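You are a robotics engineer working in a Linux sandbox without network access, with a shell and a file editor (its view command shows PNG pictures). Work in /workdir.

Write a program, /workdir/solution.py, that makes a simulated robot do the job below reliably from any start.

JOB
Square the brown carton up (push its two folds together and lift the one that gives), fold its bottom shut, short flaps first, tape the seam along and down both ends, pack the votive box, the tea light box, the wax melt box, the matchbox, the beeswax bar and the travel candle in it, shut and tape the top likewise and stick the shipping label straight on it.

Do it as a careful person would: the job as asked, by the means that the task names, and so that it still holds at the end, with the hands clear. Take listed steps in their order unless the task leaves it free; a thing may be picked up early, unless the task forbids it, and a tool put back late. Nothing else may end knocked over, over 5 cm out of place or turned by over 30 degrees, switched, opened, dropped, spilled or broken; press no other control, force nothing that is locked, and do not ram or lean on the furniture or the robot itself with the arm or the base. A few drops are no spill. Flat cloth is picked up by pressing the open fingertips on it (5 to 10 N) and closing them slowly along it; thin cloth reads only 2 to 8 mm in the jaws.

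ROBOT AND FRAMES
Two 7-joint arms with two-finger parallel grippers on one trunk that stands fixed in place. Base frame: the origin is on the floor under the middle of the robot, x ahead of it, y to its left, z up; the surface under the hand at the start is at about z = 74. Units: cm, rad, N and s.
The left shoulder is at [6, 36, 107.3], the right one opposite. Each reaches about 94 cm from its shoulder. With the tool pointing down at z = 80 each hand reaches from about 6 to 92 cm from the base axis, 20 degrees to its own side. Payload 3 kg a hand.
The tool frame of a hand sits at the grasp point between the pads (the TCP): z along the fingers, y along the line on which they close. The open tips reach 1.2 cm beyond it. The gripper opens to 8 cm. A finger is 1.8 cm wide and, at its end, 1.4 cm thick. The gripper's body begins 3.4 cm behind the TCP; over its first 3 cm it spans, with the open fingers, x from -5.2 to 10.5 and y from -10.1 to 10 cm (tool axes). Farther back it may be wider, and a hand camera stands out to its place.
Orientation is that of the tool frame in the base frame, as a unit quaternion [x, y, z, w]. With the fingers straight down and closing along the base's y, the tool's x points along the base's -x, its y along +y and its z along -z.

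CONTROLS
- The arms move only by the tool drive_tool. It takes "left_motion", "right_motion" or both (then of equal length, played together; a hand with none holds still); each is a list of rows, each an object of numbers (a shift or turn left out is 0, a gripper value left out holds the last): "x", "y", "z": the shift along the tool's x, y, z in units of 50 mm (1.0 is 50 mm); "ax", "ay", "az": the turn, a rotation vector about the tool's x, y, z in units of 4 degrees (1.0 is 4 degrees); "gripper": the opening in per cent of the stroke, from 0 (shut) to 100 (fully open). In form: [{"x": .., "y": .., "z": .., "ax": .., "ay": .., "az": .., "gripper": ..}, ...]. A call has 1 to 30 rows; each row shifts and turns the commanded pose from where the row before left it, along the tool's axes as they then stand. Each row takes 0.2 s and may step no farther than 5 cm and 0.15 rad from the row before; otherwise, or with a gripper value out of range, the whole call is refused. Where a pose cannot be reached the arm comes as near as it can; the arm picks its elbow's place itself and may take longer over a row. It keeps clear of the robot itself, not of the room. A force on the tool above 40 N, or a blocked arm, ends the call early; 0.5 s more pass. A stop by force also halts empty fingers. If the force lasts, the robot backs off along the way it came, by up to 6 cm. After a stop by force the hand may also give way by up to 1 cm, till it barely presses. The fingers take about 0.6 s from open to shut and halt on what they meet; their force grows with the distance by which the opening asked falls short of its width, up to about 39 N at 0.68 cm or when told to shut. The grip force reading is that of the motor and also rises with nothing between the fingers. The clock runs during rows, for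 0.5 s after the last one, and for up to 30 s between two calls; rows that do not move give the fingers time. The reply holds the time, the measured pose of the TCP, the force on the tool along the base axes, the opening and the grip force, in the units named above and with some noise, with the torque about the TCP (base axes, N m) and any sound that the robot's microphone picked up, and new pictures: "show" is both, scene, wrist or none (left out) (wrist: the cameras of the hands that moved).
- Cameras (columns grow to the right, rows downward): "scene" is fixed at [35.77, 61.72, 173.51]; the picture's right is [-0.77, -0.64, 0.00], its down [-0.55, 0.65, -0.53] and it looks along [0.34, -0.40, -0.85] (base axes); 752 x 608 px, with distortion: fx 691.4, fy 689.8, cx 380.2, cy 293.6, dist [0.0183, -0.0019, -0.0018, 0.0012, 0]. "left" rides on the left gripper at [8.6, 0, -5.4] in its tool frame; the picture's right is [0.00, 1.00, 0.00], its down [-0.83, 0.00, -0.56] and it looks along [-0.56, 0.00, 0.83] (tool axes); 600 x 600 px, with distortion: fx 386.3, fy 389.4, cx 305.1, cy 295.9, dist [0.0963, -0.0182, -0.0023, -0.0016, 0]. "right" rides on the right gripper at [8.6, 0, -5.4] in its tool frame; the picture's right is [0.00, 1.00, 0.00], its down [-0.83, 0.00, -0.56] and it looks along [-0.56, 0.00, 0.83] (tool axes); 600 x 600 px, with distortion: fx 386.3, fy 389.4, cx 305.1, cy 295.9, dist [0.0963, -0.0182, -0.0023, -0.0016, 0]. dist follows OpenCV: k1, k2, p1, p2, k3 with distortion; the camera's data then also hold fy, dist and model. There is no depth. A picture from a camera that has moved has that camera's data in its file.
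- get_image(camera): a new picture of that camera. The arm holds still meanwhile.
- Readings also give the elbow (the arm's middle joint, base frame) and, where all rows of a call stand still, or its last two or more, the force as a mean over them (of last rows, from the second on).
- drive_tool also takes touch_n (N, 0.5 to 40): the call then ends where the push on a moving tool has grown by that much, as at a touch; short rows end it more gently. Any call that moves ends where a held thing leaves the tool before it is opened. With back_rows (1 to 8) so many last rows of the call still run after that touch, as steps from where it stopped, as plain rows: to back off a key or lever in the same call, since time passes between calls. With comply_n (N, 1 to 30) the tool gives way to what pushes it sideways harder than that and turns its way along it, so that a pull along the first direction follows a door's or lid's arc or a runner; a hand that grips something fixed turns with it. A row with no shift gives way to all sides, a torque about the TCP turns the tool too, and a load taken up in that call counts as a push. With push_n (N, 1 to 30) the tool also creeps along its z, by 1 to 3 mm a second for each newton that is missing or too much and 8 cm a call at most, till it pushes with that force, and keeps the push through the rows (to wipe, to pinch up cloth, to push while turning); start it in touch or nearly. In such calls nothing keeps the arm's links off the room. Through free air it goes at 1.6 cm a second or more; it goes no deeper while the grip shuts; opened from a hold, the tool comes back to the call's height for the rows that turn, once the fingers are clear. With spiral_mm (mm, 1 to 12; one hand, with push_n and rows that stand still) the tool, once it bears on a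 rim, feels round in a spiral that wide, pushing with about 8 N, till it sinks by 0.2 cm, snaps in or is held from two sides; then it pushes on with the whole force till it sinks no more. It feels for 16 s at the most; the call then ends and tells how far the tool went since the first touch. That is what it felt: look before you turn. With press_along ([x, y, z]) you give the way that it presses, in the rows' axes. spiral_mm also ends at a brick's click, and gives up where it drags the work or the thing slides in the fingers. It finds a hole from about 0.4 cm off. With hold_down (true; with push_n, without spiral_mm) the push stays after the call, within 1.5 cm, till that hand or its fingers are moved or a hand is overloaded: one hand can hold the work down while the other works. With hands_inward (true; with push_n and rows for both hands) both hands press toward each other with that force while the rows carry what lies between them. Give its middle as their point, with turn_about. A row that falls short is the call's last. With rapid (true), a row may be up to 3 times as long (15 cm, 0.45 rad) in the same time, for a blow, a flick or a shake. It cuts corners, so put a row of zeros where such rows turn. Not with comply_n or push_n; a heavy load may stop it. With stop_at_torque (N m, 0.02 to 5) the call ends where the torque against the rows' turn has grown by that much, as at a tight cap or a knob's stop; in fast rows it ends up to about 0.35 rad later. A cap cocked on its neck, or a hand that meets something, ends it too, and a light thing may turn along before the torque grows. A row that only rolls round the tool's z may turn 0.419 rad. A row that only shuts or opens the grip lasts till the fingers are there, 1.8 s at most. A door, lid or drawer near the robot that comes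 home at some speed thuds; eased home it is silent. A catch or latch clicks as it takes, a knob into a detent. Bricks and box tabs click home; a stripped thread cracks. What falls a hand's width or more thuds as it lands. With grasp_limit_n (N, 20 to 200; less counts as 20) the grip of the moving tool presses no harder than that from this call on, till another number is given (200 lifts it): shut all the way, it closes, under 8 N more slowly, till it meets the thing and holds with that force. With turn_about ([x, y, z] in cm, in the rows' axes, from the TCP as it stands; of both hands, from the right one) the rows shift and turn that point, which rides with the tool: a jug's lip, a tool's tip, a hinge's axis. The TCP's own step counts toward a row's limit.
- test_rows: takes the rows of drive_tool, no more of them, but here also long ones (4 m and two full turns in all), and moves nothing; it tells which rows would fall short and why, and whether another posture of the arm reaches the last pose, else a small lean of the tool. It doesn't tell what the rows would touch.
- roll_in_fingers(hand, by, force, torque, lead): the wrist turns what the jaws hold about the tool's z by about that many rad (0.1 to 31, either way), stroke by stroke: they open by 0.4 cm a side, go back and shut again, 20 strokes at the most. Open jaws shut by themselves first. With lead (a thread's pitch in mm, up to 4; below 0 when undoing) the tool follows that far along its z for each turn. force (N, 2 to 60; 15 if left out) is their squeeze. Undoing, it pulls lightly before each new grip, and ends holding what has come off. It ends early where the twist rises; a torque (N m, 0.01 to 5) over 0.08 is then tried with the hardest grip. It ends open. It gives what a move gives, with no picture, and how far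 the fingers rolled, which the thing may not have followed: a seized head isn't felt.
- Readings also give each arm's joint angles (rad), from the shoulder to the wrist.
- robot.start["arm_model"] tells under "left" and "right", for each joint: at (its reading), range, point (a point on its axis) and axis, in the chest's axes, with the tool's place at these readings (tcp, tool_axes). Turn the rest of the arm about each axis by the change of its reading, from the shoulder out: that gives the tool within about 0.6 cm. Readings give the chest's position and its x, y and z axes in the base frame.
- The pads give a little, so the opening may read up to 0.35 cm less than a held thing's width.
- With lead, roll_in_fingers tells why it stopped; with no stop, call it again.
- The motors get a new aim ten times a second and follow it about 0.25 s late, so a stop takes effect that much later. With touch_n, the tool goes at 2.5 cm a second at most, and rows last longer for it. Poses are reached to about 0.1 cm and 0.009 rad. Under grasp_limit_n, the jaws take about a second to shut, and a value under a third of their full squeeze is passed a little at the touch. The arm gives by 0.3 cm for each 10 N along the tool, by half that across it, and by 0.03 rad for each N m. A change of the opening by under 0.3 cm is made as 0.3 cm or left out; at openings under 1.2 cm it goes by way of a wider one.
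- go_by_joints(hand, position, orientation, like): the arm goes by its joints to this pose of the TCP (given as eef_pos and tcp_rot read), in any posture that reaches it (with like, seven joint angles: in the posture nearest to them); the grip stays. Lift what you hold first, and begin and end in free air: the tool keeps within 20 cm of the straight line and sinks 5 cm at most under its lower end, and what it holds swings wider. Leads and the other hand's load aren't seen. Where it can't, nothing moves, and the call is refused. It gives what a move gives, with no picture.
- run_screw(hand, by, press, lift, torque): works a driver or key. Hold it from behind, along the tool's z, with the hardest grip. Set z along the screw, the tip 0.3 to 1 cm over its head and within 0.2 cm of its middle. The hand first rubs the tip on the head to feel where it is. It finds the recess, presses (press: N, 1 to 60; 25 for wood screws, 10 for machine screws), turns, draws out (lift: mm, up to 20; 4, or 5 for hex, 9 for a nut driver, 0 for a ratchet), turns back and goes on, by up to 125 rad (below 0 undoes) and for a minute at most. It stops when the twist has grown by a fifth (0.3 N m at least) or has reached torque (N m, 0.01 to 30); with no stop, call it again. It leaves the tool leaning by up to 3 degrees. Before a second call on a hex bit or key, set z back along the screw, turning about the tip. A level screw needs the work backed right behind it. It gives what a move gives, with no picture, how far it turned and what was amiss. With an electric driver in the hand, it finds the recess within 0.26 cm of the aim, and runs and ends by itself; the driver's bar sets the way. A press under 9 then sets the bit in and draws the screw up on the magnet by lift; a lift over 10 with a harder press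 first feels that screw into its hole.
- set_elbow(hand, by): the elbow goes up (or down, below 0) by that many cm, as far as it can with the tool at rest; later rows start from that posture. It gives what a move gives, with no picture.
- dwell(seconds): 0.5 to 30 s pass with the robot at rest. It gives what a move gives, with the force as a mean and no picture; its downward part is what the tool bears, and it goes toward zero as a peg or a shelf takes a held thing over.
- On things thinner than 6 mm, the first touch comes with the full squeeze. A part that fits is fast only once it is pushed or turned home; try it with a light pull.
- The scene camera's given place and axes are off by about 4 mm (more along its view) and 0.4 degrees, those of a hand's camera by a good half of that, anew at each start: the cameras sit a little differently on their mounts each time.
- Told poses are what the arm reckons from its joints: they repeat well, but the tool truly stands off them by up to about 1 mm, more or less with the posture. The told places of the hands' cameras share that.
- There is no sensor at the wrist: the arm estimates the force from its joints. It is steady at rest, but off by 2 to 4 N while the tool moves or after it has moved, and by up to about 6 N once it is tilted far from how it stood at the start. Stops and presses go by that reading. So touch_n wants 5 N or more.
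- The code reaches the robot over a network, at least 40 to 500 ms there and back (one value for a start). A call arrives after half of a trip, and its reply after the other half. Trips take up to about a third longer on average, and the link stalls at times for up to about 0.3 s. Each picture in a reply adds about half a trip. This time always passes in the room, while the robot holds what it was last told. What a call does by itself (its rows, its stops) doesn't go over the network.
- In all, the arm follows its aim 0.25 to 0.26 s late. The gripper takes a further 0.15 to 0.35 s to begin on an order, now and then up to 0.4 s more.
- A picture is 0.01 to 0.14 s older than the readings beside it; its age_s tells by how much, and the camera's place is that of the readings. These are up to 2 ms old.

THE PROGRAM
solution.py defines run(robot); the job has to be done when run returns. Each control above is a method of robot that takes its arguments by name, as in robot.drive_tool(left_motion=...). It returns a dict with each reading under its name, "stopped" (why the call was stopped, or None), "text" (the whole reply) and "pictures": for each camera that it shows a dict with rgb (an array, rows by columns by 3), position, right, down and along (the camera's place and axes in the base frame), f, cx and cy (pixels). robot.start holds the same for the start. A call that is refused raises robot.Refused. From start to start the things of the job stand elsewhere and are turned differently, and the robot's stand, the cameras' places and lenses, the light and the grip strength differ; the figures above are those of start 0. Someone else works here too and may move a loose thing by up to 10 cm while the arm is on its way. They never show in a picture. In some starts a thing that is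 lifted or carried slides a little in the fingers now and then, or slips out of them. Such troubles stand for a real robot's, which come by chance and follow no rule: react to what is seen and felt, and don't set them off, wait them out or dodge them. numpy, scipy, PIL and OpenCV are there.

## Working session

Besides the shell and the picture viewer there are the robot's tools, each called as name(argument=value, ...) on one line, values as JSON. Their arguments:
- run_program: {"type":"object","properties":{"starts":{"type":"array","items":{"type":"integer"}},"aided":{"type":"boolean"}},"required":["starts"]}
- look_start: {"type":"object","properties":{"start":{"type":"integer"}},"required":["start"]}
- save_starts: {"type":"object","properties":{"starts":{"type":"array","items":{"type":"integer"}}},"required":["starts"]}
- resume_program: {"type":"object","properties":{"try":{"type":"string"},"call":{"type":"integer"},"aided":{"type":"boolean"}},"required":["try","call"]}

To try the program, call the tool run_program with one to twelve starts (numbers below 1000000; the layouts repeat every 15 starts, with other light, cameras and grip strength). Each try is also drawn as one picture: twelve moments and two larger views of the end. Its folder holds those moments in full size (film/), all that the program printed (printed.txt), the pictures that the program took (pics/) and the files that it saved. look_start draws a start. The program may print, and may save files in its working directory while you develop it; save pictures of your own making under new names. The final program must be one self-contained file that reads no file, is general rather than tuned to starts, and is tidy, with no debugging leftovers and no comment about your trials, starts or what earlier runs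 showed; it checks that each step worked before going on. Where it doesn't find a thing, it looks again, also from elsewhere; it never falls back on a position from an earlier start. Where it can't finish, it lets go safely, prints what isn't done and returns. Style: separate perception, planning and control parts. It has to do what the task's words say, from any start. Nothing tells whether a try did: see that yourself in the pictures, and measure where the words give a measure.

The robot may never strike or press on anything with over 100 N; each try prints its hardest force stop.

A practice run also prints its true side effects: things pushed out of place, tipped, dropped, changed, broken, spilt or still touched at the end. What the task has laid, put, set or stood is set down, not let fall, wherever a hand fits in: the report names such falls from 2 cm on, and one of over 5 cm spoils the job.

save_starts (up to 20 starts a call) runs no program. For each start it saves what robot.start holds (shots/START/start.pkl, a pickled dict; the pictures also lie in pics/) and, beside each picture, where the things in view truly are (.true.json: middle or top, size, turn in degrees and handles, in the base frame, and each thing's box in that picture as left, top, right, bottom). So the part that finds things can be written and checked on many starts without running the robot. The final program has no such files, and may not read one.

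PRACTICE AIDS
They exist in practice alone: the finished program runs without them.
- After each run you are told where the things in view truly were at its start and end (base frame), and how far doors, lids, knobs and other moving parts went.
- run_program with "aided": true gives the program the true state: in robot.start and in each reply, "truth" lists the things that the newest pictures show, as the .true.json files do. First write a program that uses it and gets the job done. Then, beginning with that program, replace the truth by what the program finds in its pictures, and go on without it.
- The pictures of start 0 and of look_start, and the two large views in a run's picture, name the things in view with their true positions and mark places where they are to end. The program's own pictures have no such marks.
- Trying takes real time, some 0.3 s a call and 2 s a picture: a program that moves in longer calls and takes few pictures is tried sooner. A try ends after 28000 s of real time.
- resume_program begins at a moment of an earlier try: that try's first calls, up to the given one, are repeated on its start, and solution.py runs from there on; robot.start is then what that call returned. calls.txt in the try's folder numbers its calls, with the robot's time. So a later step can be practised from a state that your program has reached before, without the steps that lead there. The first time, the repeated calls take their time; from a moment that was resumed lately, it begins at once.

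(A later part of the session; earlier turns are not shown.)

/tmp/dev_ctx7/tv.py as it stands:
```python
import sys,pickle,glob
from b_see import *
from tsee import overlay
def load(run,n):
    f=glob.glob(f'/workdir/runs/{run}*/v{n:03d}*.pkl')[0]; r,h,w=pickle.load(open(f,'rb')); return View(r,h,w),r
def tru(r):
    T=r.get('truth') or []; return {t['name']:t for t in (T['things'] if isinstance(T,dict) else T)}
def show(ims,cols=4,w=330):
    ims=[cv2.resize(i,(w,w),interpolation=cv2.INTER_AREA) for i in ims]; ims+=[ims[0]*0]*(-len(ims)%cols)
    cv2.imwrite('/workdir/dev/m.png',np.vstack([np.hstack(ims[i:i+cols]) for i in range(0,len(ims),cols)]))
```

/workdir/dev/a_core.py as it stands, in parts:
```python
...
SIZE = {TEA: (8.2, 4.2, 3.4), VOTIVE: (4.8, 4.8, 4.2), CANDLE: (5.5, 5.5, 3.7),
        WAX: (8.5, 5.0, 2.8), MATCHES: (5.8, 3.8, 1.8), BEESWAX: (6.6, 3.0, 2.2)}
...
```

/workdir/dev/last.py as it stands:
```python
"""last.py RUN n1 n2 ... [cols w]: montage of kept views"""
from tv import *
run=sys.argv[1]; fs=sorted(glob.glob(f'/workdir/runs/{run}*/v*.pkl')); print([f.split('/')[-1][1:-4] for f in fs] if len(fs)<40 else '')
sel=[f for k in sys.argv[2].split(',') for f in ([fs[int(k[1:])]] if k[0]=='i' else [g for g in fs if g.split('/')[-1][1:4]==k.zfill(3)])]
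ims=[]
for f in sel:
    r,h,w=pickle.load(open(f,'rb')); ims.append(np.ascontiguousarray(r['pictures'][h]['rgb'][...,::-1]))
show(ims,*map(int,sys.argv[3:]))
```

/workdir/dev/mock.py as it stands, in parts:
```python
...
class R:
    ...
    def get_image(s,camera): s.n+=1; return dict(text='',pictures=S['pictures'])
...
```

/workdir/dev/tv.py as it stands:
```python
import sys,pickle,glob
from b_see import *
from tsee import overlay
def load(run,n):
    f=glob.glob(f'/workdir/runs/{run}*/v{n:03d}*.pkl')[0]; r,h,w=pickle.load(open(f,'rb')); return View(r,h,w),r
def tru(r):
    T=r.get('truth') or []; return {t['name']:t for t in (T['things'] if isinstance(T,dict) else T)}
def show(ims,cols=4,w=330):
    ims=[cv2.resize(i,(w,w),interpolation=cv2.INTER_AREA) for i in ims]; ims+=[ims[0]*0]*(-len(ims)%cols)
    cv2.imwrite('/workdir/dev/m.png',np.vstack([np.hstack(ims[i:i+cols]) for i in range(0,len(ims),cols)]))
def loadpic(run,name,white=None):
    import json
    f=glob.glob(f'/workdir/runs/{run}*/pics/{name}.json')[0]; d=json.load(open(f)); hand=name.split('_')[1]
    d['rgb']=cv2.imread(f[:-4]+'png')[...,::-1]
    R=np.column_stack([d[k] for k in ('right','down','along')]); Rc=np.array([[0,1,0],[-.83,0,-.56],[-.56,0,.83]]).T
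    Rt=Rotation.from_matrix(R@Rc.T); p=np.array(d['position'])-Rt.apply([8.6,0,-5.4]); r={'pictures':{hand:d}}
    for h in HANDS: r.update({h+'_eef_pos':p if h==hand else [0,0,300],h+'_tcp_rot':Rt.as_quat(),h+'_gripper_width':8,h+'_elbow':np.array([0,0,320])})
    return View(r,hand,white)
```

run_program(starts=[29,28,27,23], aided=true)

```text
start 29: the program ran to its end; ended at 931 s after 438 calls; force stops 0; side effects: none; picture: runs/084_start29/film.png
truly, at the start (base frame, cm): brown carton middle [70.4, 6.1, 74.2], turned -95.0 degrees; votive box middle [92.9, 16.5, 76.1], turned -93.0 degrees; brown carton inside top [65.9, 6.5, 82.3], turned -95.0 degrees; tea light box middle [68.1, 43.5, 75.7], turned 138.0 degrees; wax melt box middle [92.8, 27.8, 75.4], turned -163.0 degrees; matchbox middle [72.8, 24.3, 74.9], turned 97.0 degrees; beeswax bar middle [58.6, 44.9, 75.1], turned 101.0 degrees; travel candle middle [79.0, 42.9, 75.8], turned -14.0 degrees; shipping label middle [69.6, -45.0, 81.5], turned -87.0 degrees; brown carton back bottom flap middle [59.8, -9.0, 75.1], turned to 0.0 degrees (shut 90.0, open 0.0); brown carton right bottom flap middle [60.0, -12.0, 74.5], turned to -0.0 degrees (shut 90.0, open 0.0); brown carton back wall middle [68.9, -9.8, 75.1], turned to 178.0 degrees (shut 90.0, open 0.0); brown carton right wall middle [68.7, -12.8, 74.5], turned to 2.0 degrees (shut 90.0, open 0.0); brown carton front bottom flap middle [61.3, 7.0, 74.2], turned to 0.0 degrees (shut 90.0, open 0.0); brown carton left bottom flap middle [61.9, 9.9, 74.8], turned to 0.0 degrees (shut 90.0, open 0.0); brown carton back top flap middle [78.0, -10.6, 75.1], turned to 0.0 degrees (shut 90.0, open 0.0)
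truly, at the end (base frame, cm): brown carton middle [62.9, 15.9, 79.2], turned -1.0 degrees; votive box middle [62.7, 11.3, 76.5], turned -1.0 degrees; tea light box middle [62.6, 4.3, 76.1], turned 90.0 degrees; wax melt box middle [74.1, 50.8, 76.8], turned 119.0 degrees; matchbox middle [72.8, 24.3, 74.9], turned 97.0 degrees; beeswax bar middle [58.6, 44.9, 75.1], turned 101.0 degrees; travel candle middle [70.2, 47.0, 75.8], turned -67.0 degrees; shipping label middle [69.6, -45.0, 81.5], turned -87.0 degrees; brown carton front top flap middle [63.0, 19.2, 86.7], turned to -54.1 degrees (shut 90.0, open 0.0); label feeder middle [72.2, -44.9, 77.7], turned -87.0 degrees; brown carton back top flap middle [62.8, -3.7, 86.7], turned to -53.5 degrees (shut 90.0, open 0.0); brown carton right top flap middle [74.0, 7.6, 88.0], turned to 0.0 degrees (shut 90.0, open 0.0)
truly, parts that move: brown carton back bottom flap turns from 90 (shut) to 0 (open) degrees: 0 at the start, -2.6 to 90.3 on the way, 90.1 at the end; brown carton right bottom flap turns from 90 (shut) to 0 (open) degrees: -0 at the start, -0 to 114.1 on the way, 89.9 at the end; brown carton back wall turns from 90 (shut) to 0 (open) degrees: 178 at the start, 45 to 178 on the way, 90.6 at the end; brown carton right wall turns from 90 (shut) to 0 (open) degrees: 2 at the start, 2 to 135 on the way, 89.4 at the end; brown carton front bottom flap turns from 90 (shut) to 0 (open) degrees: 0 at the start, -1.5 to 90.3 on the way, 90.2 at the end; brown carton left bottom flap turns from 90 (shut) to 0 (open) degrees: 0 at the start, 0 to 117.1 on the way, 89.9 at the end; brown carton back top flap turns from 90 (shut) to 0 (open) degrees: 0 at the start, -90.3 to 1 on the way, -53.5 at the end;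 brown carton left wall turns from 90 (shut) to 0 (open) degrees: 2 at the start, 2 to 94.9 on the way, 89.4 at the end
Trying again: no tape was laid on the far wall
Trying again: things are not where they were near the travel candle
Trying again: things are not where they were near the travel candle
Trying again: things are not where they were near the travel candle
Stopped: things are not where they were near the travel candle. Not done: pack the goods; shut and tape the top; stick the label on; get the label straight; put the tape gun back.

start 28: the program ran to its end; ended at 715 s after 419 calls; force stops 1, the hardest at 50 N; side effects: matchbox was let fall 2 cm into its place; picture: runs/084_start28/film.png
truly, at the start (base frame, cm): brown carton middle [64.2, 15.3, 74.2], turned -82.0 degrees; votive box middle [58.6, 44.3, 76.1], turned -99.0 degrees; brown carton inside top [59.8, 14.7, 82.3], turned -82.0 degrees; tea light box middle [72.5, 55.8, 75.7], turned 121.0 degrees; wax melt box middle [82.8, 26.6, 75.4], turned -94.0 degrees; matchbox middle [91.5, 50.8, 74.9], turned 168.0 degrees; beeswax bar middle [69.1, 42.1, 75.1], turned 102.0 degrees; travel candle middle [78.7, 40.8, 75.8], turned 153.0 degrees; shipping label middle [69.4, -37.1, 81.5], turned -117.0 degrees; brown carton back bottom flap middle [57.2, -1.7, 75.1], turned to 0.0 degrees (shut 90.0, open 0.0); brown carton back wall middle [66.3, -0.5, 75.1], turned to 178.0 degrees (shut 90.0, open 0.0); brown carton back top flap middle [75.3, 0.7, 75.1], turned to 0.0 degrees (shut 90.0, open 0.0); brown carton front bottom flap middle [55.1, 14.1, 74.2], turned to 0.0 degrees (shut 90.0, open 0.0); brown carton left bottom flap middle [55.1, 17.2, 74.8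], turned to 0.0 degrees (shut 90.0, open 0.0); red tape gun middle [78.5, -17.7, 76.9], turned 6.0 degrees; brown carton left wall middle [63.8, 18.3, 74.8], turned to 2.0 degrees (shut 90.0, open 0.0)
truly, at the end (base frame, cm): brown carton middle [61.8, 16.3, 79.2], turned 1.0 degrees; tea light box middle [62.4, 5.4, 76.1], turned 90.0 degrees; wax melt box middle [62.1, 11.7, 81.0], turned 91.0 degrees; matchbox middle [58.5, 55.6, 75.9], turned 108.0 degrees; beeswax bar middle [69.1, 42.1, 75.1], turned 102.0 degrees; travel candle middle [62.3, 4.6, 79.6], turned 130.0 degrees; shipping label middle [69.4, -37.1, 81.5], turned -117.0 degrees; brown carton right top flap middle [73.5, 8.4, 88.0], turned to 0.0 degrees (shut 90.0, open 0.0); brown carton back top flap middle [62.8, -3.3, 86.7], turned to -53.3 degrees (shut 90.0, open 0.0); brown carton left top flap middle [51.2, 7.9, 88.0], turned to 1.3 degrees (shut 90.0, open 0.0); brown carton front top flap middle [61.8, 19.7, 86.6], turned to -55.1 degrees (shut 90.0, open 0.0); brown carton back wall middle [62.7, 0.0, 79.2], turned to 92.4 degrees (shut 90.0, open 0.0); brown carton right wall middle [73.5, 8.3, 79.2], turned to 87.6 degrees (shut 90.0, open 0.0); brown carton left wall middle [51.1, 7.9, 79.2], turned to 87.6 degrees (shut 90.0, open 0.0); brown carton back bottom flap middle [62.7, 4.0, 74.2], turned to 90.1 degrees (shut 90.0, open 0.0); brown carton right bottom flap middle [69.4, 8.1, 74.6], turned to 89.8 degrees (shut 90.0, open 0.0)
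truly, parts that move: brown carton back bottom flap turns from 90 (shut) to 0 (open) degrees: 0 at the start, -2.8 to 90.3 on the way, 90.1 at the end; brown carton back wall turns from 90 (shut) to 0 (open) degrees: 178 at the start, 45 to 178 on the way, 92.4 at the end; brown carton back top flap turns from 90 (shut) to 0 (open) degrees: 0 at the start, -90.5 to 0.4 on the way, -53.3 at the end; brown carton front bottom flap turns from 90 (shut) to 0 (open) degrees: 0 at the start, -1.5 to 90.3 on the way, 90.1 at the end; brown carton left bottom flap turns from 90 (shut) to 0 (open) degrees: 0 at the start, 0 to 123.1 on the way, 89.8 at the end; brown carton left wall turns from 90 (shut) to 0 (open) degrees: 2 at the start, 2 to 108.8 on the way, 87.6 at the end; brown carton left top flap turns from 90 (shut) to 0 (open) degrees: 0 at the start, 0 to 1.4 on the way, 1.3 at the end; brown carton front top flap turns from 90 (shut) to 0 (open) degrees: 0 at the start, -91 to 0.7 on the way, -55.1 at the end
Trying again: the matchbox cannot be found
Trying again: stopped in row 9 (left hand): the force on the tool changed by as much as was asked; the commanded pose now lies on the row's line, as far along as the tool got
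Trying again: stopped in row 8 (left hand): the force on the tool changed by as much as was asked; the commanded pose now lies on the row's line, as far along as the tool got
Trying again: things are not where they were near the votive box
Trying again: the matchbox cannot be found
Trying again: the matchbox cannot be found
Trying again: the matchbox cannot be found
Stopped: the matchbox cannot be found. Not done: pack the goods; shut and tape the top; stick the label on; get the label straight; put the tape gun back.

start 27: the program ran to its end; ended at 1252 s after 581 calls; force stops 0; side effects: none; picture: runs/084_start27/film.png
truly, at the start (base frame, cm): brown carton middle [72.7, 9.3, 74.2], turned -98.0 degrees; votive box middle [71.5, 46.7, 76.1], turned -11.0 degrees; brown carton inside top [68.3, 9.9, 82.3], turned -98.0 degrees; tea light box middle [86.1, 34.2, 75.7], turned 169.0 degrees; wax melt box middle [83.6, 43.8, 75.4], turned 125.0 degrees; matchbox middle [91.7, 13.8, 74.9], turned -124.0 degrees; beeswax bar middle [89.8, 25.1, 75.1], turned 21.0 degrees; travel candle middle [58.8, 43.9, 75.8], turned 21.0 degrees; shipping label middle [77.5, -44.0, 81.5], turned -90.0 degrees; vane wheel middle [35.0, 76.0, 80.6], turned 0.0 degrees; bell arm middle [24.0, 61.0, 77.5], turned 0.0 degrees; brown carton back bottom flap middle [61.3, -5.2, 75.1], turned to 0.0 degrees (shut 90.0, open 0.0); brown carton right bottom flap middle [61.3, -8.3, 74.5], turned to -0.0 degrees (shut 90.0, open 0.0); brown carton back wall middle [70.4, -6.6, 75.1], turned to 178.0 degrees (shut 90.0, open 0.0); brown carton front bottom flap middle [63.6, 10.6, 74.2], turned to 0.0 degrees (shut 90.0, open 0.0); brown carton left bottom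 flap middle [64.4, 13.5, 74.8], turned to 0.0 degrees (shut 90.0, open 0.0)
truly, at the end (base frame, cm): brown carton middle [63.3, 15.3, 79.2], turned -1.0 degrees; shipping label middle [63.1, 3.6, 84.5], turned -91.0 degrees
truly, parts that move: brown carton back bottom flap turns from 90 (shut) to 0 (open) degrees: 0 at the start, -3.8 to 90.3 on the way, 90 at the end; brown carton right bottom flap turns from 90 (shut) to 0 (open) degrees: -0 at the start, -0 to 116.4 on the way, 89.8 at the end; brown carton back wall turns from 90 (shut) to 0 (open) degrees: 178 at the start, 45 to 178 on the way, 91.5 at the end; brown carton front bottom flap turns from 90 (shut) to 0 (open) degrees: 0 at the start, -1.5 to 90.3 on the way, 90 at the end; brown carton left bottom flap turns from 90 (shut) to 0 (open) degrees: 0 at the start, 0 to 111.3 on the way, 89.7 at the end; brown carton right wall turns from 90 (shut) to 0 (open) degrees: 2 at the start, 2 to 135 on the way, 88.5 at the end; brown carton left wall turns from 90 (shut) to 0 (open) degrees: 2 at the start, 2 to 109.2 on the way, 88.5 at the end; brown carton left top flap turns from 90 (shut) to 0 (open) degrees: 0 at the start, 0 to 119.2 on the way, 90 at the end
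Trying again: stopped in row 9 (left hand): the force on the tool changed by as much as was asked; the commanded pose now lies on the row's line, as far along as the tool got
The carton is packed, taped and labelled.

start 23: the program ran to its end; ended at 1082 s after 552 calls; force stops 0; side effects: none; picture: runs/084_start23/film.png
truly, at the start (base frame, cm): brown carton middle [70.7, 8.7, 74.2], turned -88.0 degrees; votive box middle [75.4, 28.2, 76.1], turned 56.0 degrees; brown carton inside top [66.3, 8.6, 82.3], turned -88.0 degrees; tea light box middle [67.2, 37.4, 75.7], turned 21.0 degrees; wax melt box middle [88.6, 38.7, 75.4], turned 131.0 degrees; matchbox middle [83.6, 28.1, 74.9], turned 73.0 degrees; beeswax bar middle [89.6, 13.2, 75.1], turned -154.0 degrees; travel candle middle [61.5, 50.0, 75.8], turned -156.0 degrees; shipping label middle [76.7, -46.4, 81.5], turned -79.0 degrees; brown carton back bottom flap middle [62.1, -7.5, 75.1], turned to 0.0 degrees (shut 90.0, open 0.0); brown carton right bottom flap middle [62.5, -10.5, 74.5], turned to -0.0 degrees (shut 90.0, open 0.0); brown carton back wall middle [71.2, -7.3, 75.1], turned to 178.0 degrees (shut 90.0, open 0.0); brown carton right wall middle [71.3, -10.3, 74.5], turned to 2.0 degrees (shut 90.0, open 0.0); brown carton left bottom flap middle [61.9, 11.5, 74.8], turned to 0.0 degrees (shut 90.0, open 0.0); brown carton left wall middle [70.6, 11.7, 74.8], turned to 2.0 degrees (shut 90.0, open 0.0); brown carton front bottom flap middle [61.6, 8.5, 74.2], turned to 0.0 degrees (shut 90.0, open 0.0)
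truly, at the end (base frame, cm): brown carton middle [61.5, 15.4, 79.2], turned 0.0 degrees; shipping label middle [61.6, 3.4, 84.5], turned -89.0 degrees; vane wheel middle [35.0, 76.0, 80.6], turned 0.0 degrees
truly, parts that move: brown carton back bottom flap turns from 90 (shut) to 0 (open) degrees: 0 at the start, -4.7 to 90.3 on the way, 90 at the end; brown carton right bottom flap turns from 90 (shut) to 0 (open) degrees: -0 at the start, -0 to 116.8 on the way, 89.8 at the end; brown carton back wall turns from 90 (shut) to 0 (open) degrees: 178 at the start, 45 to 178 on the way, 91.6 at the end; brown carton right wall turns from 90 (shut) to 0 (open) degrees: 2 at the start, 2 to 135 on the way, 88.4 at the end; brown carton left bottom flap turns from 90 (shut) to 0 (open) degrees: 0 at the start, 0 to 124.6 on the way, 89.7 at the end; brown carton left wall turns from 90 (shut) to 0 (open) degrees: 2 at the start, 2 to 109 on the way, 88.4 at the end; brown carton front bottom flap turns from 90 (shut) to 0 (open) degrees: 0 at the start, -1.5 to 90.3 on the way, 90 at the end; brown carton left top flap turns from 90 (shut) to 0 (open) degrees: 0 at the start, -0.2 to 115.7 on the way, 90 at the end
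The carton is packed, taped and labelled.
```

```bash
cd /workdir/dev; ./lg 084; cat ../runs/084_start29/log.txt | head -30 | cut -c1-1500
```

```text
== 084_start23
 [0] find: end 57.5;  [12] lay:  [33] square: drag [-6. -1.]; C72 66,-7,0 s44; sunk0.30; sunk0.77; slid0.0,-0.1; C98 66,-9,2 s80;  [98] stand: C102 66,-9,2 s80; C119 63,8,1 s80;  [119] shut: C123 63,8,1 s80; ~TAPED C@214 q0.73 63.1,6.9,-4,86,90,89,90,83 e-0.5,-0.2,1 th88 ;  [214] put:  [216] turn: C@220 q0.75 63.1,6.9,-4,86,90,89,88,83 e-0.5,-0.2,1 th88 ;  [241] pack: wax e0.4,-0.5,-0; wax0.6; in [0.1,3.9,5.6] y1 t0;  [406] shut: ~TAPED ~ [508] stick: C@512 q0.81 61.2,7.0,1,89,83,81,90,82 e-0.5,-0.2,1 th88 ;  [543] get: ~label off [ 0.  -0.1  0. ] 0.0;  [549] put: 

== 084_start27
 [0] find: lab e0.4,-0.6,0 q0.98; end 57.5;  [13] lay:  [52] square: drag [-2.  2.]; C90 67,-5,-9 s44; sunk0.34; slid-0.0,-0.1; C115 66,-8,-9 s82;  [115] stand: C119 66,-8,-9 s82; C135 64,8,-0 s80;  [135] shut: C139 64,8,-0 s80; ~C@176 q1.00 64.3,7.5,-7,88,85,91,90,90 e0.5,0.5,0 th88 ; TAPED  [231] put:  [233] turn:  [257] pack: tea0.6; !314 set_down<pack_good<pack: stopped in row 11 (left hand): the arm was blocked (forearm on something outside);  FAILED@348 stopped in row 9 (left hand): the force on the tool changed by as much pack_good:1950 ready_grip:1945 move_good:1891 pick:1880;  L[83.5,44.5,78.1]F[-1,-1,2]w7.0 R[44.1,-35.9,110.0]F[-1,1,0]w8.0; wax2.0;  [431] shut: ~C@476 q1.00 63.7,7.6,-0,91,83,88,90,92 e0.5,0.4,1 th88 ; TAPED ~ [535] stick: lab e0.4,-0.5,-0 q0.96;  [572] get: ~label off [0.1 0.1 0. ] -0.4;  [578] put: gun e0.5,-0.3,1 q0.88; 

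== 084_start28
 [0] find: end 67.5;  [13] lay: !26 set_down<move_good<lay_out_goods: stopped in row 2 (left hand): F 50 N; mat3.3;  FAILED@42 the matchbox cannot be found lay_out_goods:1924;  L[63.7,5.4,112.8]F[-1,-1,1]w8.0 R[44.0,-36.0,110.0]F[1,1,1]w8.0;  [42] square: C71 67,-3,5 s42; sunk0.32; slid-0.1,-0.0; C95 67,-6,6 s80;  [95] stand: C99 67,-6,6 s80; C116 63,8,0 s79;  [116] shut: C120 63,8,-0 s79; ~TAPED  [211] put:  [213] turn: C@217 q0.74 63.5,7.3,-0,85,90,84,90,82 e-0.5,-0.3,1 th88 ;  [238] pack:  FAILED@264 stopped in row 9 (left hand): the force on the tool changed by as much pack_good:1950 pick:1880;  L[65.0,54.6,79.0]F[-1,-1,3]w6.2 R[44.0,-36.0,110.0]F[0,0,0]w8.0; tea2.3;  FAILED@276 stopped in row 8 (left hand): the force on the tool changed by as much pack_good:1950 pick:1880;  L[65.0,54.5,79.0]F[-1,0,3]w6.2 R[44.0,-36.0,110.0]F[0,-1,1]w8.0; tea2.3;  FAILED@310 things are not where they were near the votive box pack_good:1950;  L[58.2,40.7,84.5]F[-2,1,0]w8.0 R[44.0,-36.0,110.0]F[1,0,0]w8.0; tra e0.1,-0.5,0; wax0.7; in [-0.1,3.7,6.6] y0 t28;  FAILED@383 the matchbox cannot be found pack_good:1950 ready_grip:1938;  L[63.7,5.4,112.9]F[0,-1,0]w8.0 R[43.9,-36.0,110.0]F[0,1,0]w8.0;  FAILED@395 the matchbox cannot be found pack_good:1950 ready_grip:1938;  L[63.8,5.5,112.8]F[0,-1,0]w8.0 R[44.0,-36.0,110.0]F[-1,1,0]w8.0;  FAILED@407 the matchbox cannot be found pack_good:1950 ready_grip:1938;  L[63.8,5.4,112.9]F[-1,-1,2]w8.0 R[44.0,-36.0,110.0]F[0,0,1]w8.0;  FAILED@419 the matchbox cannot be found persist:1855 pack:1976 persist:1855 pack_good:1950 ready_grip:1938;  L[63.8,5.4,112.9]F[1,0,0]w8.0 R[44.0,-36.1,110.0]F[-1,1,1]w8.0; 

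== 084_start29
 [0] find: end 57.0;  [12] lay:  [83] square: drag [-6.  1.]; C122 64,-5,-5 s33; sunk0.30; sunk0.76; slid-0.0,-0.1; C148 63,-7,-6 s82;  [148] stand: C152 63,-7,-6 s82; ~C170 63,8,0 s81;  [170] shut: C174 63,8,-0 s81; |touch;w2.3r  FAILED@227 no tape was laid on the far wall shut_and_tape:2123 lay:1491;  L[60.2,7.7,93.8]F[-3,2,25]w7.9 R[76.2,3.6,113.2]F[4,-1,-6]w2.2; slide-0.0,-6q0.9; |touch;w2.3w2.4r |top; |near; |cut; slide-0.8,-13q0.9;  [321] put:  [323] turn:  [347] pack: tra@414 unseen;  FAILED@414 things are not where they were near the travel candle pack_good:1950;  L[70.9,47.3,85.0]F[1,-1,2]w8.0 R[44.0,-36.0,110.0]F[-1,0,1]w8.0; tra@421 unseen;  FAILED@421 things are not where they were near the travel candle pack_good:1950;  L[70.8,47.2,85.0]F[0,0,4]w8.0 R[44.0,-36.0,110.0]F[-1,0,-1]w8.0; tra@428 unseen;  FAILED@428 things are not where they were near the travel candle pack_good:1950;  L[70.9,47.3,85.0]F[1,2,2]w8.0 R[44.0,-36.0,110.0]F[-1,-1,0]w8.0; tra@435 unseen;  FAILED@435 things are not where they were near the travel candle persist:1855 pack:1976 persist:1855 pack_good:1950;  L[70.8,47.2,85.0]F[0,2,1]w8.0 R[44.0,-36.0,110.0]F[-1,0,-1]w8.0; 


[0] find: end 57.0; C12 69,-5,-5 s2; 
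[12] lay: wax0.5; vot0.0; tea0.0; 
[83] square: C87 69,-5,-5 s2; drag [-6.  1.]; C97 64,-4,-5 s2; C122 64,-5,-5 s33; sunk0.30; sunk0.76; slid-0.0,-0.1; C148 63,-7,-6 s82; 
[148] stand: C152 63,-7,-6 s82; ~C170 63,8,0 s81; 
[170] shut: C174 63,8,-0 s81; C187 63,8,-4 s87; C208 63,7,-9 s89; 12.6,-5.1T0.2F-6 12.5,-5.1T-0.1F-7 |touch; 11.6,-4.8T-0.5F-6 11.2,-4.7T-0.5F-6w2.3r 10.7,2.1T0.3F-6 
FAILED@227 no tape was laid on the far wall shut_and_tape:2123 lay:1491;  L[60.2,7.7,93.8]F[-3,2,25]w7.9 R[76.2,3.6,113.2]F[4,-1,-6]w2.2; slide-0.0,-6q0.9; gun-0.0; C245 61,7,-9 s89; C266 61,7,-11 s89; 13.7,-5.2T0.2F-5s 12.8,-5.2T0.3F-5 12.6,-5.2T0.4F-6 12.6,-5.1T-0.1F-7 12.4,-5.2T-0.3F-7 |touch; 11.3,-4.8T-0.4F-5w2.3 10.8,-4.7T-0.4F-6w2.4r 10.4,2.1T0.3F-6r |top; 10.5,1.0T0.3F-2 10.2,1.0T0.2F3r 9.4,1.0T0.3F2 4.9,1.0T0.6F2r -10.1,1.1T-0.2F6rrrrrr |near; -13.5,1.0T0.3F-6 -13.5,-0.6T0.3F-5 -12.2,-1.3T0.7F-3r -12.2,-5.1T0.6F-5r |cut; -11.8,-5.0T0.7F-5 -11.7,-4.9T0.4F-6 -11.8,-4.9T0.6F-7s slide-0.8,-13q0.9; gun0.2; C321 62,7,-11 s89; 
[321] put: 
[323] turn: C327 62,7,-11 s89; C347 63,8,-0 s89; 
[347] pack: C351 63,8,-0 s89; C366 63,8,-1 s89; tea0.5; vot0.0; tra@414 unseen; 
FAILED@414 things are not where they were near the travel candle pack_good:1950;  L[70.9,47.3,85.0]F[1,-1,2]w8.0 R[44.0,-36.0,110.0]F[-1,0,1]w8.0; tra@421 unseen; 
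FAILED@421 things are not where they were near the travel candle pack_good:1950;  L[70.8,47.2,85.0]F[0,0,4]w8.0 R[44.0,-36.0,110.0]F[-1,0,-1]w8.0; tra@428 unseen; 
FAILED@428 things are not where they were near the travel candle pack_good:1950;  L[70.9,47.3,85.0]F[1,2,2]w8.0 R[44.0,-36.0,110.0]F[-1,-1,0]w8.0; tra@435 unseen; 
FAILED@435 things are not where they were near the travel candle persist:1855 pack:1976 persist:1855 pack_good:1950;  L[70.8,47.2,85.0]F[0,2,1]w8.0 R[44.0,-36.0,110.0]F[-1,0,-1]w8.0; 
```

```bash
cd /workdir/dev; ls ../runs/084_start29/v4[01]*.pkl; ./rp last.py 084_start29 411,414 2 600; ls ../runs/084_start28/v0*.pkl
```

```text
../runs/084_start29/v407l.pkl
../runs/084_start29/v411l.pkl
../runs/084_start29/v414l.pkl
../runs/084_start29/v419l.pkl

../runs/084_start28/v003r.pkl
../runs/084_start28/v005r.pkl
../runs/084_start28/v009l.pkl
../runs/084_start28/v011l.pkl
../runs/084_start28/v013l.pkl
../runs/084_start28/v015l.pkl
../runs/084_start28/v032l.pkl
../runs/084_start28/v034l.pkl
../runs/084_start28/v036l.pkl
../runs/084_start28/v038l.pkl
../runs/084_start28/v040l.pkl
../runs/084_start28/v042l.pkl
../runs/084_start28/v044l.pkl
../runs/084_start28/v046r.pkl
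../runs/084_start28/v049l.pkl
../runs/084_start28/v050r.pkl
../runs/084_start28/v067l.pkl
../runs/084_start28/v071r.pkl
../runs/084_start28/v073l.pkl
../runs/084_start28/v074r.pkl
../runs/084_start28/v091l.pkl
../runs/084_start28/v095r.pkl
../runs/084_start28/v097l.pkl
../runs/084_start28/v099r.pkl
```

View /workdir/dev/m.png

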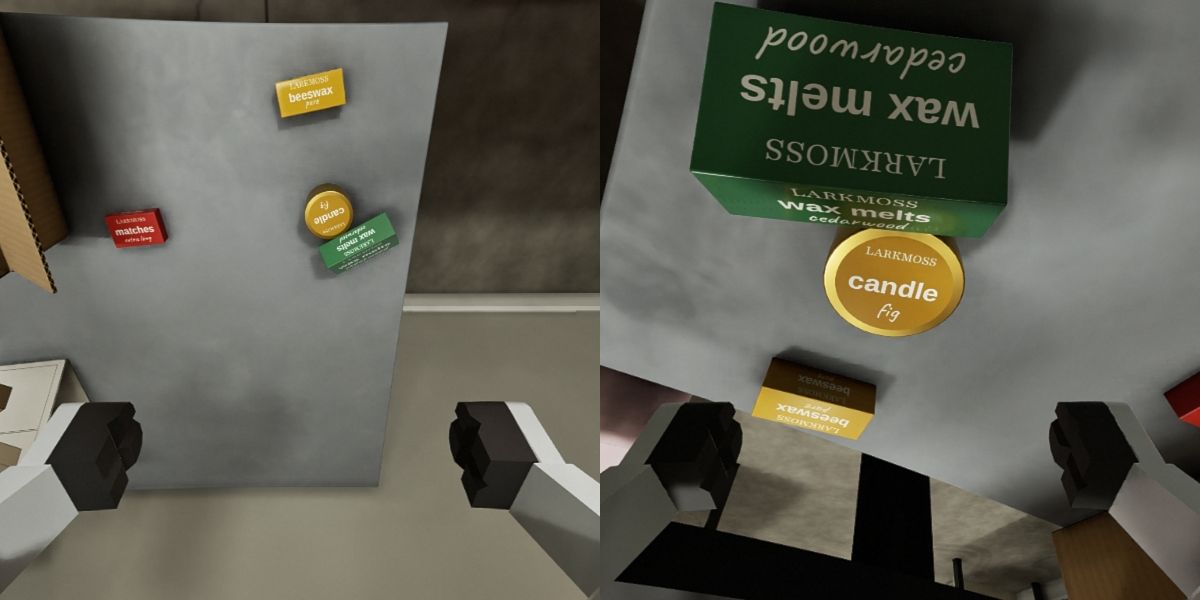

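```bash
cd /workdir/dev; cat moves.py; ./rp moves.py 084_start29; ./rp moves.py 084_start28; ./rp moves.py 084_start27
```

```text
import sys
from tv import *
for d in sys.argv[1:]:
  for d in sorted(glob.glob(f'/workdir/runs/{d}*')):
    last={}; o=[]
    for f in sorted(glob.glob(d+'/v*.pkl')):
        r=pickle.load(open(f,'rb'))[0]
        for n,t in tru(r).items():
            if n in SIZE or n=='red tape gun':
                p=np.array(t['centre'])
                if n in last and (np.linalg.norm(p-last[n][0])>1.5) and not (n in SIZE and p[1]<19 and 55<p[0]<70 and t.get('tilt',0)<5):
                    o.append(f"{f[-8:-4]} {n.split()[-1 if n[0]=='r' else 0][:3]} {(p-last[n][0]).round(1).tolist()}>{p.round().astype(int).tolist()} y{wrap(t['yaw']-last[n][1]):.0f}" + (f" t{t['tilt']}" if t.get('tilt') else ''))
                last[n]=p,t['yaw']
    print(d.split('/')[-1],'; '.join(o).replace(', ',','))
084_start29 033l wax [-18.8,23.0,1.4]>[74,51,77] y-78 t50; 033l tra [-8.8,4.1,0.0]>[70,47,76] y-53; 057l vot [-34.7,16.9,0.0]>[58,33,76] y-117; 079l tea [11.9,-4.0,0.0]>[80,39,76] y-27; 218r gun [8.9,32.9,25.1]>[83,4,102] y-4 t90; 228r gun [-4.3,0.6,7.1]>[78,4,109] y-6 t90; 231r gun [-5.1,-33.4,-28.3]>[73,-29,81] y10 t8; 242l gun [0.3,-0.1,-3.9]>[74,-29,77] y0; 276r gun [6.9,31.7,25.0]>[80,3,102] y5 t91; 306r gun [-39.5,7.9,-0.6]>[41,11,101] y-21 t90; 309r gun [32.5,-39.9,-21.0]>[73,-29,80] y15 t14; 317l gun [-0.2,0.1,-3.4]>[73,-29,77] y0
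084_start28 032l tea [-7.1,-2.0,0.0]>[65,54,76] y-5; 032l mat [-31.8,5.2,1.0]>[60,56,76] y-63 t90; 168r gun [4.0,24.0,24.7]>[82,6,102] y-11 t90; 195r gun [-39.2,2.1,-0.1]>[43,9,102] y0 t90; 199r gun [35.5,-26.3,-20.1]>[79,-18,81] y10 t1; 207l gun [-0.2,0.2,-4.5]>[78,-18,77] y0; 310l vot [3.9,5.2,0.0]>[62,50,76] y-3; 369l wax [-20.7,-14.9,5.6]>[62,12,81] y-175 t28
084_start27 033l bee [-25.8,26.3,0.0]>[64,51,75] y-139; 052l mat [-12.2,37.3,0.0]>[80,51,75] y-29; 186r gun [9.5,34.3,25.4]>[83,5,102] y-18 t90; 215r gun [-40.8,4.6,-0.9]>[43,10,101] y1 t90; 219r gun [31.3,-39.3,-20.0]>[74,-30,81] y16 t1; 227l gun [-0.3,-0.1,-4.5]>[74,-30,77] y0; 357l wax [6.2,3.7,0.0]>[90,48,75] y-1; 375l wax [-24.4,-8.4,0.0]>[65,40,75] y5; 488r gun [9.4,37.0,17.4]>[83,7,94] y-20 t90; 518r gun [-41.2,0.2,-0.8]>[42,8,94] y8 t90; 521r gun [32.2,-37.1,-12.2]>[74,-30,81] y12; 531l gun [0.1,-0.1,-4.4]>[74,-30,77] y0
```

```bash
cd /workdir/runs; sed -n 13,32p 084_start28/calls.txt | cut -c1-260; echo; sed -n 13,33p 084_start29/calls.txt | cut -c1-260; ls 084_start28/film; cd ../dev; cat > t.py <<'E'
from tv import *
from c_plan import *
for run,ns in (('084_start28',(13,15,32)),('084_start29',(12,15,33))):
  for n in ns:
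    try: v,r=load(run,n)
    except Exception as e: print(n,'none'); continue
    T=tru(r); print(run,n,np.round(r['left_eef_pos'],1),{k.split()[0]:np.round(t['centre'],1).tolist() for k,t in T.items() if k in SIZE})
E
./rp t.py
```

```text
13 13.3 s get_image
14 20.9 s drive_tool
15 20.9 s get_image
16 22.1 s drive_tool
17 25.4 s drive_tool
18 27.4 s drive_tool
19 28.8 s drive_tool
20 29.8 s drive_tool
21 36.4 s drive_tool
22 41.4 s drive_tool
23 42.2 s drive_tool
24 43.2 s drive_tool
25 44.0 s drive_tool
26 44.9 s drive_tool
27 46.5 s drive_tool
28 47.9 s drive_tool
29 49.7 s drive_tool
30 51.9 s go_by_joints
31 53.1 s drive_tool
32 53.2 s get_image

13 24.0 s drive_tool
14 25.1 s drive_tool
15 25.5 s get_image
16 27.3 s drive_tool
17 30.1 s drive_tool
18 32.1 s drive_tool
19 33.8 s drive_tool
20 35.1 s drive_tool
21 41.9 s drive_tool
22 46.4 s drive_tool
23 47.5 s drive_tool
24 48.8 s drive_tool
25 49.9 s drive_tool
26 51.8 s drive_tool
27 53.6 s drive_tool
28 55.1 s drive_tool
29 56.8 s drive_tool
30 59.1 s drive_tool
31 61.9 s go_by_joints
32 63.4 s drive_tool
33 63.8 s get_image
00_0s.png
01_27s.png
02_64s.png
03_88s.png
04_117s.png
05_169s.png
06_215s.png
07_309s.png
08_387s.png
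09_480s.png
10_663s.png
11_715s.png
084_start28 13 [ 61.8  10.9 116.4] {'votive': [58.6, 44.3, 76.1], 'tea': [72.5, 55.8, 75.7], 'wax': [82.8, 26.6, 75.4], 'matchbox': [91.5, 50.8, 74.9], 'beeswax': [69.1, 42.1, 75.1], 'travel': [78.7, 40.8, 75.8]}
084_start28 15 [86.2 51.1 81.9] {'votive': [58.6, 44.3, 76.1], 'tea': [72.5, 55.8, 75.7], 'wax': [82.8, 26.6, 75.4], 'matchbox': [91.5, 50.8, 74.9], 'beeswax': [69.1, 42.1, 75.1], 'travel': [78.7, 40.8, 75.8]}
084_start28 32 [ 64.1  44.  113.9] {'votive': [58.6, 44.3, 76.1], 'tea': [65.4, 53.8, 75.7], 'wax': [82.8, 26.6, 75.4], 'matchbox': [59.7, 56.0, 75.9], 'beeswax': [69.1, 42.1, 75.1], 'travel': [78.7, 40.8, 75.8]}
084_start29 12 [ 61.8  10.9 116.3] {'votive': [92.9, 16.5, 76.1], 'tea': [68.1, 43.5, 75.7], 'wax': [92.8, 27.8, 75.4], 'matchbox': [72.8, 24.3, 74.9], 'travel': [79.0, 42.9, 75.8]}
084_start29 15 [85.6 25.8 83.1] {'votive': [92.9, 16.5, 76.1], 'tea': [68.1, 43.5, 75.7], 'wax': [92.8, 27.8, 75.4], 'matchbox': [72.8, 24.3, 74.9], 'travel': [79.0, 42.9, 75.8]}
084_start29 33 [ 64.1  44.  113.9] {'votive': [92.9, 16.5, 76.1], 'tea': [67.6, 42.9, 75.7], 'wax': [74.0, 50.8, 76.8], 'matchbox': [72.8, 24.3, 74.9], 'beeswax': [58.6, 44.9, 75.1], 'travel': [70.2, 47.0, 75.8]}
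```

```bash
cd /workdir; cat > solution.py <<'E'
import numpy as np
def run(robot):
    s = robot.start
    print(np.round(s['left_eef_pos'],1), np.round(s['left_tcp_rot'],2), s['left_gripper_width'])
    for cam in ('scene','left'):
        r = robot.get_image(camera=cam); T = r.get('truth') or []
        T = T['things'] if isinstance(T, dict) else T
        print(cam, {t['name'].split()[0]: (np.round(t['centre'],1).tolist(), t.get('tilt')) for t in T if t['name'].split()[0] in ('tea','matchbox','wax','travel')})
E
```

```text
(no output)
```

resume_program(try="084_start28", call=22, aided=true)

```text
start 28: the program ran to its end; ended at 42 s after 2 calls; force stops 0; side effects: pc matches is still touched; picture: runs/085_start28/film.png
truly, at the start (base frame, cm): brown carton middle [64.2, 15.3, 74.2], turned -82.0 degrees; votive box middle [58.6, 44.3, 76.1], turned -99.0 degrees; brown carton inside top [59.8, 14.7, 82.3], turned -82.0 degrees; tea light box middle [72.5, 55.8, 75.7], turned 121.0 degrees; wax melt box middle [82.8, 26.6, 75.4], turned -94.0 degrees; matchbox middle [91.5, 50.8, 74.9], turned 168.0 degrees; beeswax bar middle [69.1, 42.1, 75.1], turned 102.0 degrees; travel candle middle [78.7, 40.8, 75.8], turned 153.0 degrees; shipping label middle [69.4, -37.1, 81.5], turned -117.0 degrees; brown carton back bottom flap middle [57.2, -1.7, 75.1], turned to 0.0 degrees (shut 90.0, open 0.0); brown carton back wall middle [66.3, -0.5, 75.1], turned to 178.0 degrees (shut 90.0, open 0.0); brown carton back top flap middle [75.3, 0.7, 75.1], turned to 0.0 degrees (shut 90.0, open 0.0); brown carton front bottom flap middle [55.1, 14.1, 74.2], turned to 0.0 degrees (shut 90.0, open 0.0); brown carton left bottom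 flap middle [55.1, 17.2, 74.8], turned to 0.0 degrees (shut 90.0, open 0.0); red tape gun middle [78.5, -17.7, 76.9], turned 6.0 degrees; brown carton left wall middle [63.8, 18.3, 74.8], turned to 2.0 degrees (shut 90.0, open 0.0)
truly, at the end (base frame, cm): brown carton middle [64.2, 15.3, 74.2], turned -82.0 degrees; votive box middle [58.6, 44.3, 76.1], turned -99.0 degrees; tea light box middle [65.2, 53.7, 75.7], turned 116.0 degrees; wax melt box middle [82.8, 26.6, 75.4], turned -94.0 degrees; matchbox middle [61.2, 55.8, 80.8], turned 99.0 degrees; beeswax bar middle [69.1, 42.1, 75.1], turned 102.0 degrees; travel candle middle [78.7, 40.8, 75.8], turned 153.0 degrees; shipping label middle [69.4, -37.1, 81.5], turned -117.0 degrees; brown carton left wall middle [63.8, 18.3, 74.8], turned to 2.0 degrees (shut 90.0, open 0.0); brown carton left top flap middle [72.4, 19.5, 74.8], turned to 0.0 degrees (shut 90.0, open 0.0); brown carton left bottom flap middle [55.1, 17.2, 74.8], turned to 0.0 degrees (shut 90.0, open 0.0); brown carton front top flap middle [73.2, 16.5, 74.2], turned to 0.0 degrees (shut 90.0, open 0.0); label feeder middle [71.7, -38.3, 77.7], turned -117.0 degrees; brown carton front bottom flap middle [55.1, 14.1, 74.2], turned to 0.0 degrees (shut 90.0, open 0.0)
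truly, parts that move: brown carton back bottom flap turns from 90 (shut) to 0 (open) degrees: 0 at the start, 0 to 0 on the way, 0 at the end; brown carton back wall turns from 90 (shut) to 0 (open) degrees: 178 at the start, 178 to 178 on the way, 178 at the end; brown carton back top flap turns from 90 (shut) to 0 (open) degrees: 0 at the start, 0 to 0 on the way, 0 at the end; brown carton front bottom flap turns from 90 (shut) to 0 (open) degrees: 0 at the start, 0 to 0 on the way, 0 at the end; brown carton left bottom flap turns from 90 (shut) to 0 (open) degrees: 0 at the start, 0 to 0 on the way, 0 at the end; brown carton left wall turns from 90 (shut) to 0 (open) degrees: 2 at the start, 2 to 2 on the way, 2 at the end; brown carton left top flap turns from 90 (shut) to 0 (open) degrees: 0 at the start, 0 to 0 on the way, 0 at the end; brown carton front top flap turns from 90 (shut) to 0 (open) degrees: 0 at the start, 0 to 0 on the way, 0 at the end
[61.1 56.4 81.6] [ 0.71 -0.61  0.26  0.22] 3.81
scene {'tea': ([65.2, 53.7, 75.7], 0), 'wax': ([82.8, 26.6, 75.4], 0), 'matchbox': ([61.2, 55.8, 80.8], 3), 'travel': ([78.7, 40.8, 75.8], 0)}
left {'tea': ([65.2, 53.7, 75.7], 0), 'wax': ([82.8, 26.6, 75.4], 0), 'matchbox': ([61.1, 55.8, 80.8], 3), 'travel': ([78.7, 40.8, 75.8], 0)}
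```

resume_program(try="084_start29", call=22, aided=true)

```text
start 29: the program ran to its end; ended at 48 s after 2 calls; force stops 0; side effects: pc melts is still touched; picture: runs/086_start29/film.png
truly, at the start (base frame, cm): brown carton middle [70.4, 6.1, 74.2], turned -95.0 degrees; votive box middle [92.9, 16.5, 76.1], turned -93.0 degrees; brown carton inside top [65.9, 6.5, 82.3], turned -95.0 degrees; tea light box middle [68.1, 43.5, 75.7], turned 138.0 degrees; wax melt box middle [92.8, 27.8, 75.4], turned -163.0 degrees; matchbox middle [72.8, 24.3, 74.9], turned 97.0 degrees; beeswax bar middle [58.6, 44.9, 75.1], turned 101.0 degrees; travel candle middle [79.0, 42.9, 75.8], turned -14.0 degrees; shipping label middle [69.6, -45.0, 81.5], turned -87.0 degrees; brown carton back bottom flap middle [59.8, -9.0, 75.1], turned to 0.0 degrees (shut 90.0, open 0.0); brown carton right bottom flap middle [60.0, -12.0, 74.5], turned to -0.0 degrees (shut 90.0, open 0.0); brown carton back wall middle [68.9, -9.8, 75.1], turned to 178.0 degrees (shut 90.0, open 0.0); brown carton right wall middle [68.7, -12.8, 74.5], turned to 2.0 degrees (shut 90.0, open 0.0); brown carton front bottom flap middle [61.3, 7.0, 74.2], turned to 0.0 degrees (shut 90.0, open 0.0); brown carton left bottom flap middle [61.9, 9.9, 74.8], turned to 0.0 degrees (shut 90.0, open 0.0); brown carton back top flap middle [78.0, -10.6, 75.1], turned to 0.0 degrees (shut 90.0, open 0.0)
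truly, at the end (base frame, cm): votive box middle [92.9, 16.5, 76.1], turned -93.0 degrees; brown carton inside top [65.9, 6.5, 82.3], turned -95.0 degrees; tea light box middle [68.0, 43.5, 75.7], turned 138.0 degrees; wax melt box middle [72.7, 51.5, 81.3], turned 95.0 degrees; matchbox middle [72.8, 24.3, 74.9], turned 97.0 degrees; beeswax bar middle [58.6, 44.9, 75.1], turned 101.0 degrees; travel candle middle [70.0, 48.1, 75.8], turned -66.0 degrees; shipping label middle [69.6, -45.0, 81.5], turned -87.0 degrees; label feeder middle [72.2, -44.9, 77.7], turned -87.0 degrees
truly, parts that move: brown carton back bottom flap turns from 90 (shut) to 0 (open) degrees: 0 at the start, 0 to 0 on the way, 0 at the end; brown carton right bottom flap turns from 90 (shut) to 0 (open) degrees: -0 at the start, -0 to -0 on the way, -0 at the end; brown carton back wall turns from 90 (shut) to 0 (open) degrees: 178 at the start, 178 to 178 on the way, 178 at the end; brown carton right wall turns from 90 (shut) to 0 (open) degrees: 2 at the start, 2 to 2 on the way, 2 at the end; brown carton front bottom flap turns from 90 (shut) to 0 (open) degrees: 0 at the start, 0 to 0 on the way, 0 at the end; brown carton left bottom flap turns from 90 (shut) to 0 (open) degrees: 0 at the start, 0 to 0 on the way, 0 at the end; brown carton back top flap turns from 90 (shut) to 0 (open) degrees: 0 at the start, 0 to 0 on the way, 0 at the end; brown carton left wall turns from 90 (shut) to 0 (open) degrees: 2 at the start, 2 to 2 on the way, 2 at the end
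[72.6 54.2 82.3] [ 0.74 -0.62  0.16  0.21] 5.02
scene {'tea': ([68.0, 43.5, 75.7], 0), 'wax': ([72.7, 51.5, 81.3], 7), 'matchbox': ([72.8, 24.3, 74.9], 0), 'travel': ([70.0, 48.1, 75.8], 0)}
left {'tea': ([68.0, 43.5, 75.7], 0), 'wax': ([72.7, 51.5, 81.3], 7), 'matchbox': ([72.8, 24.3, 74.9], 0), 'travel': ([70.0, 48.1, 75.8], 0)}
```

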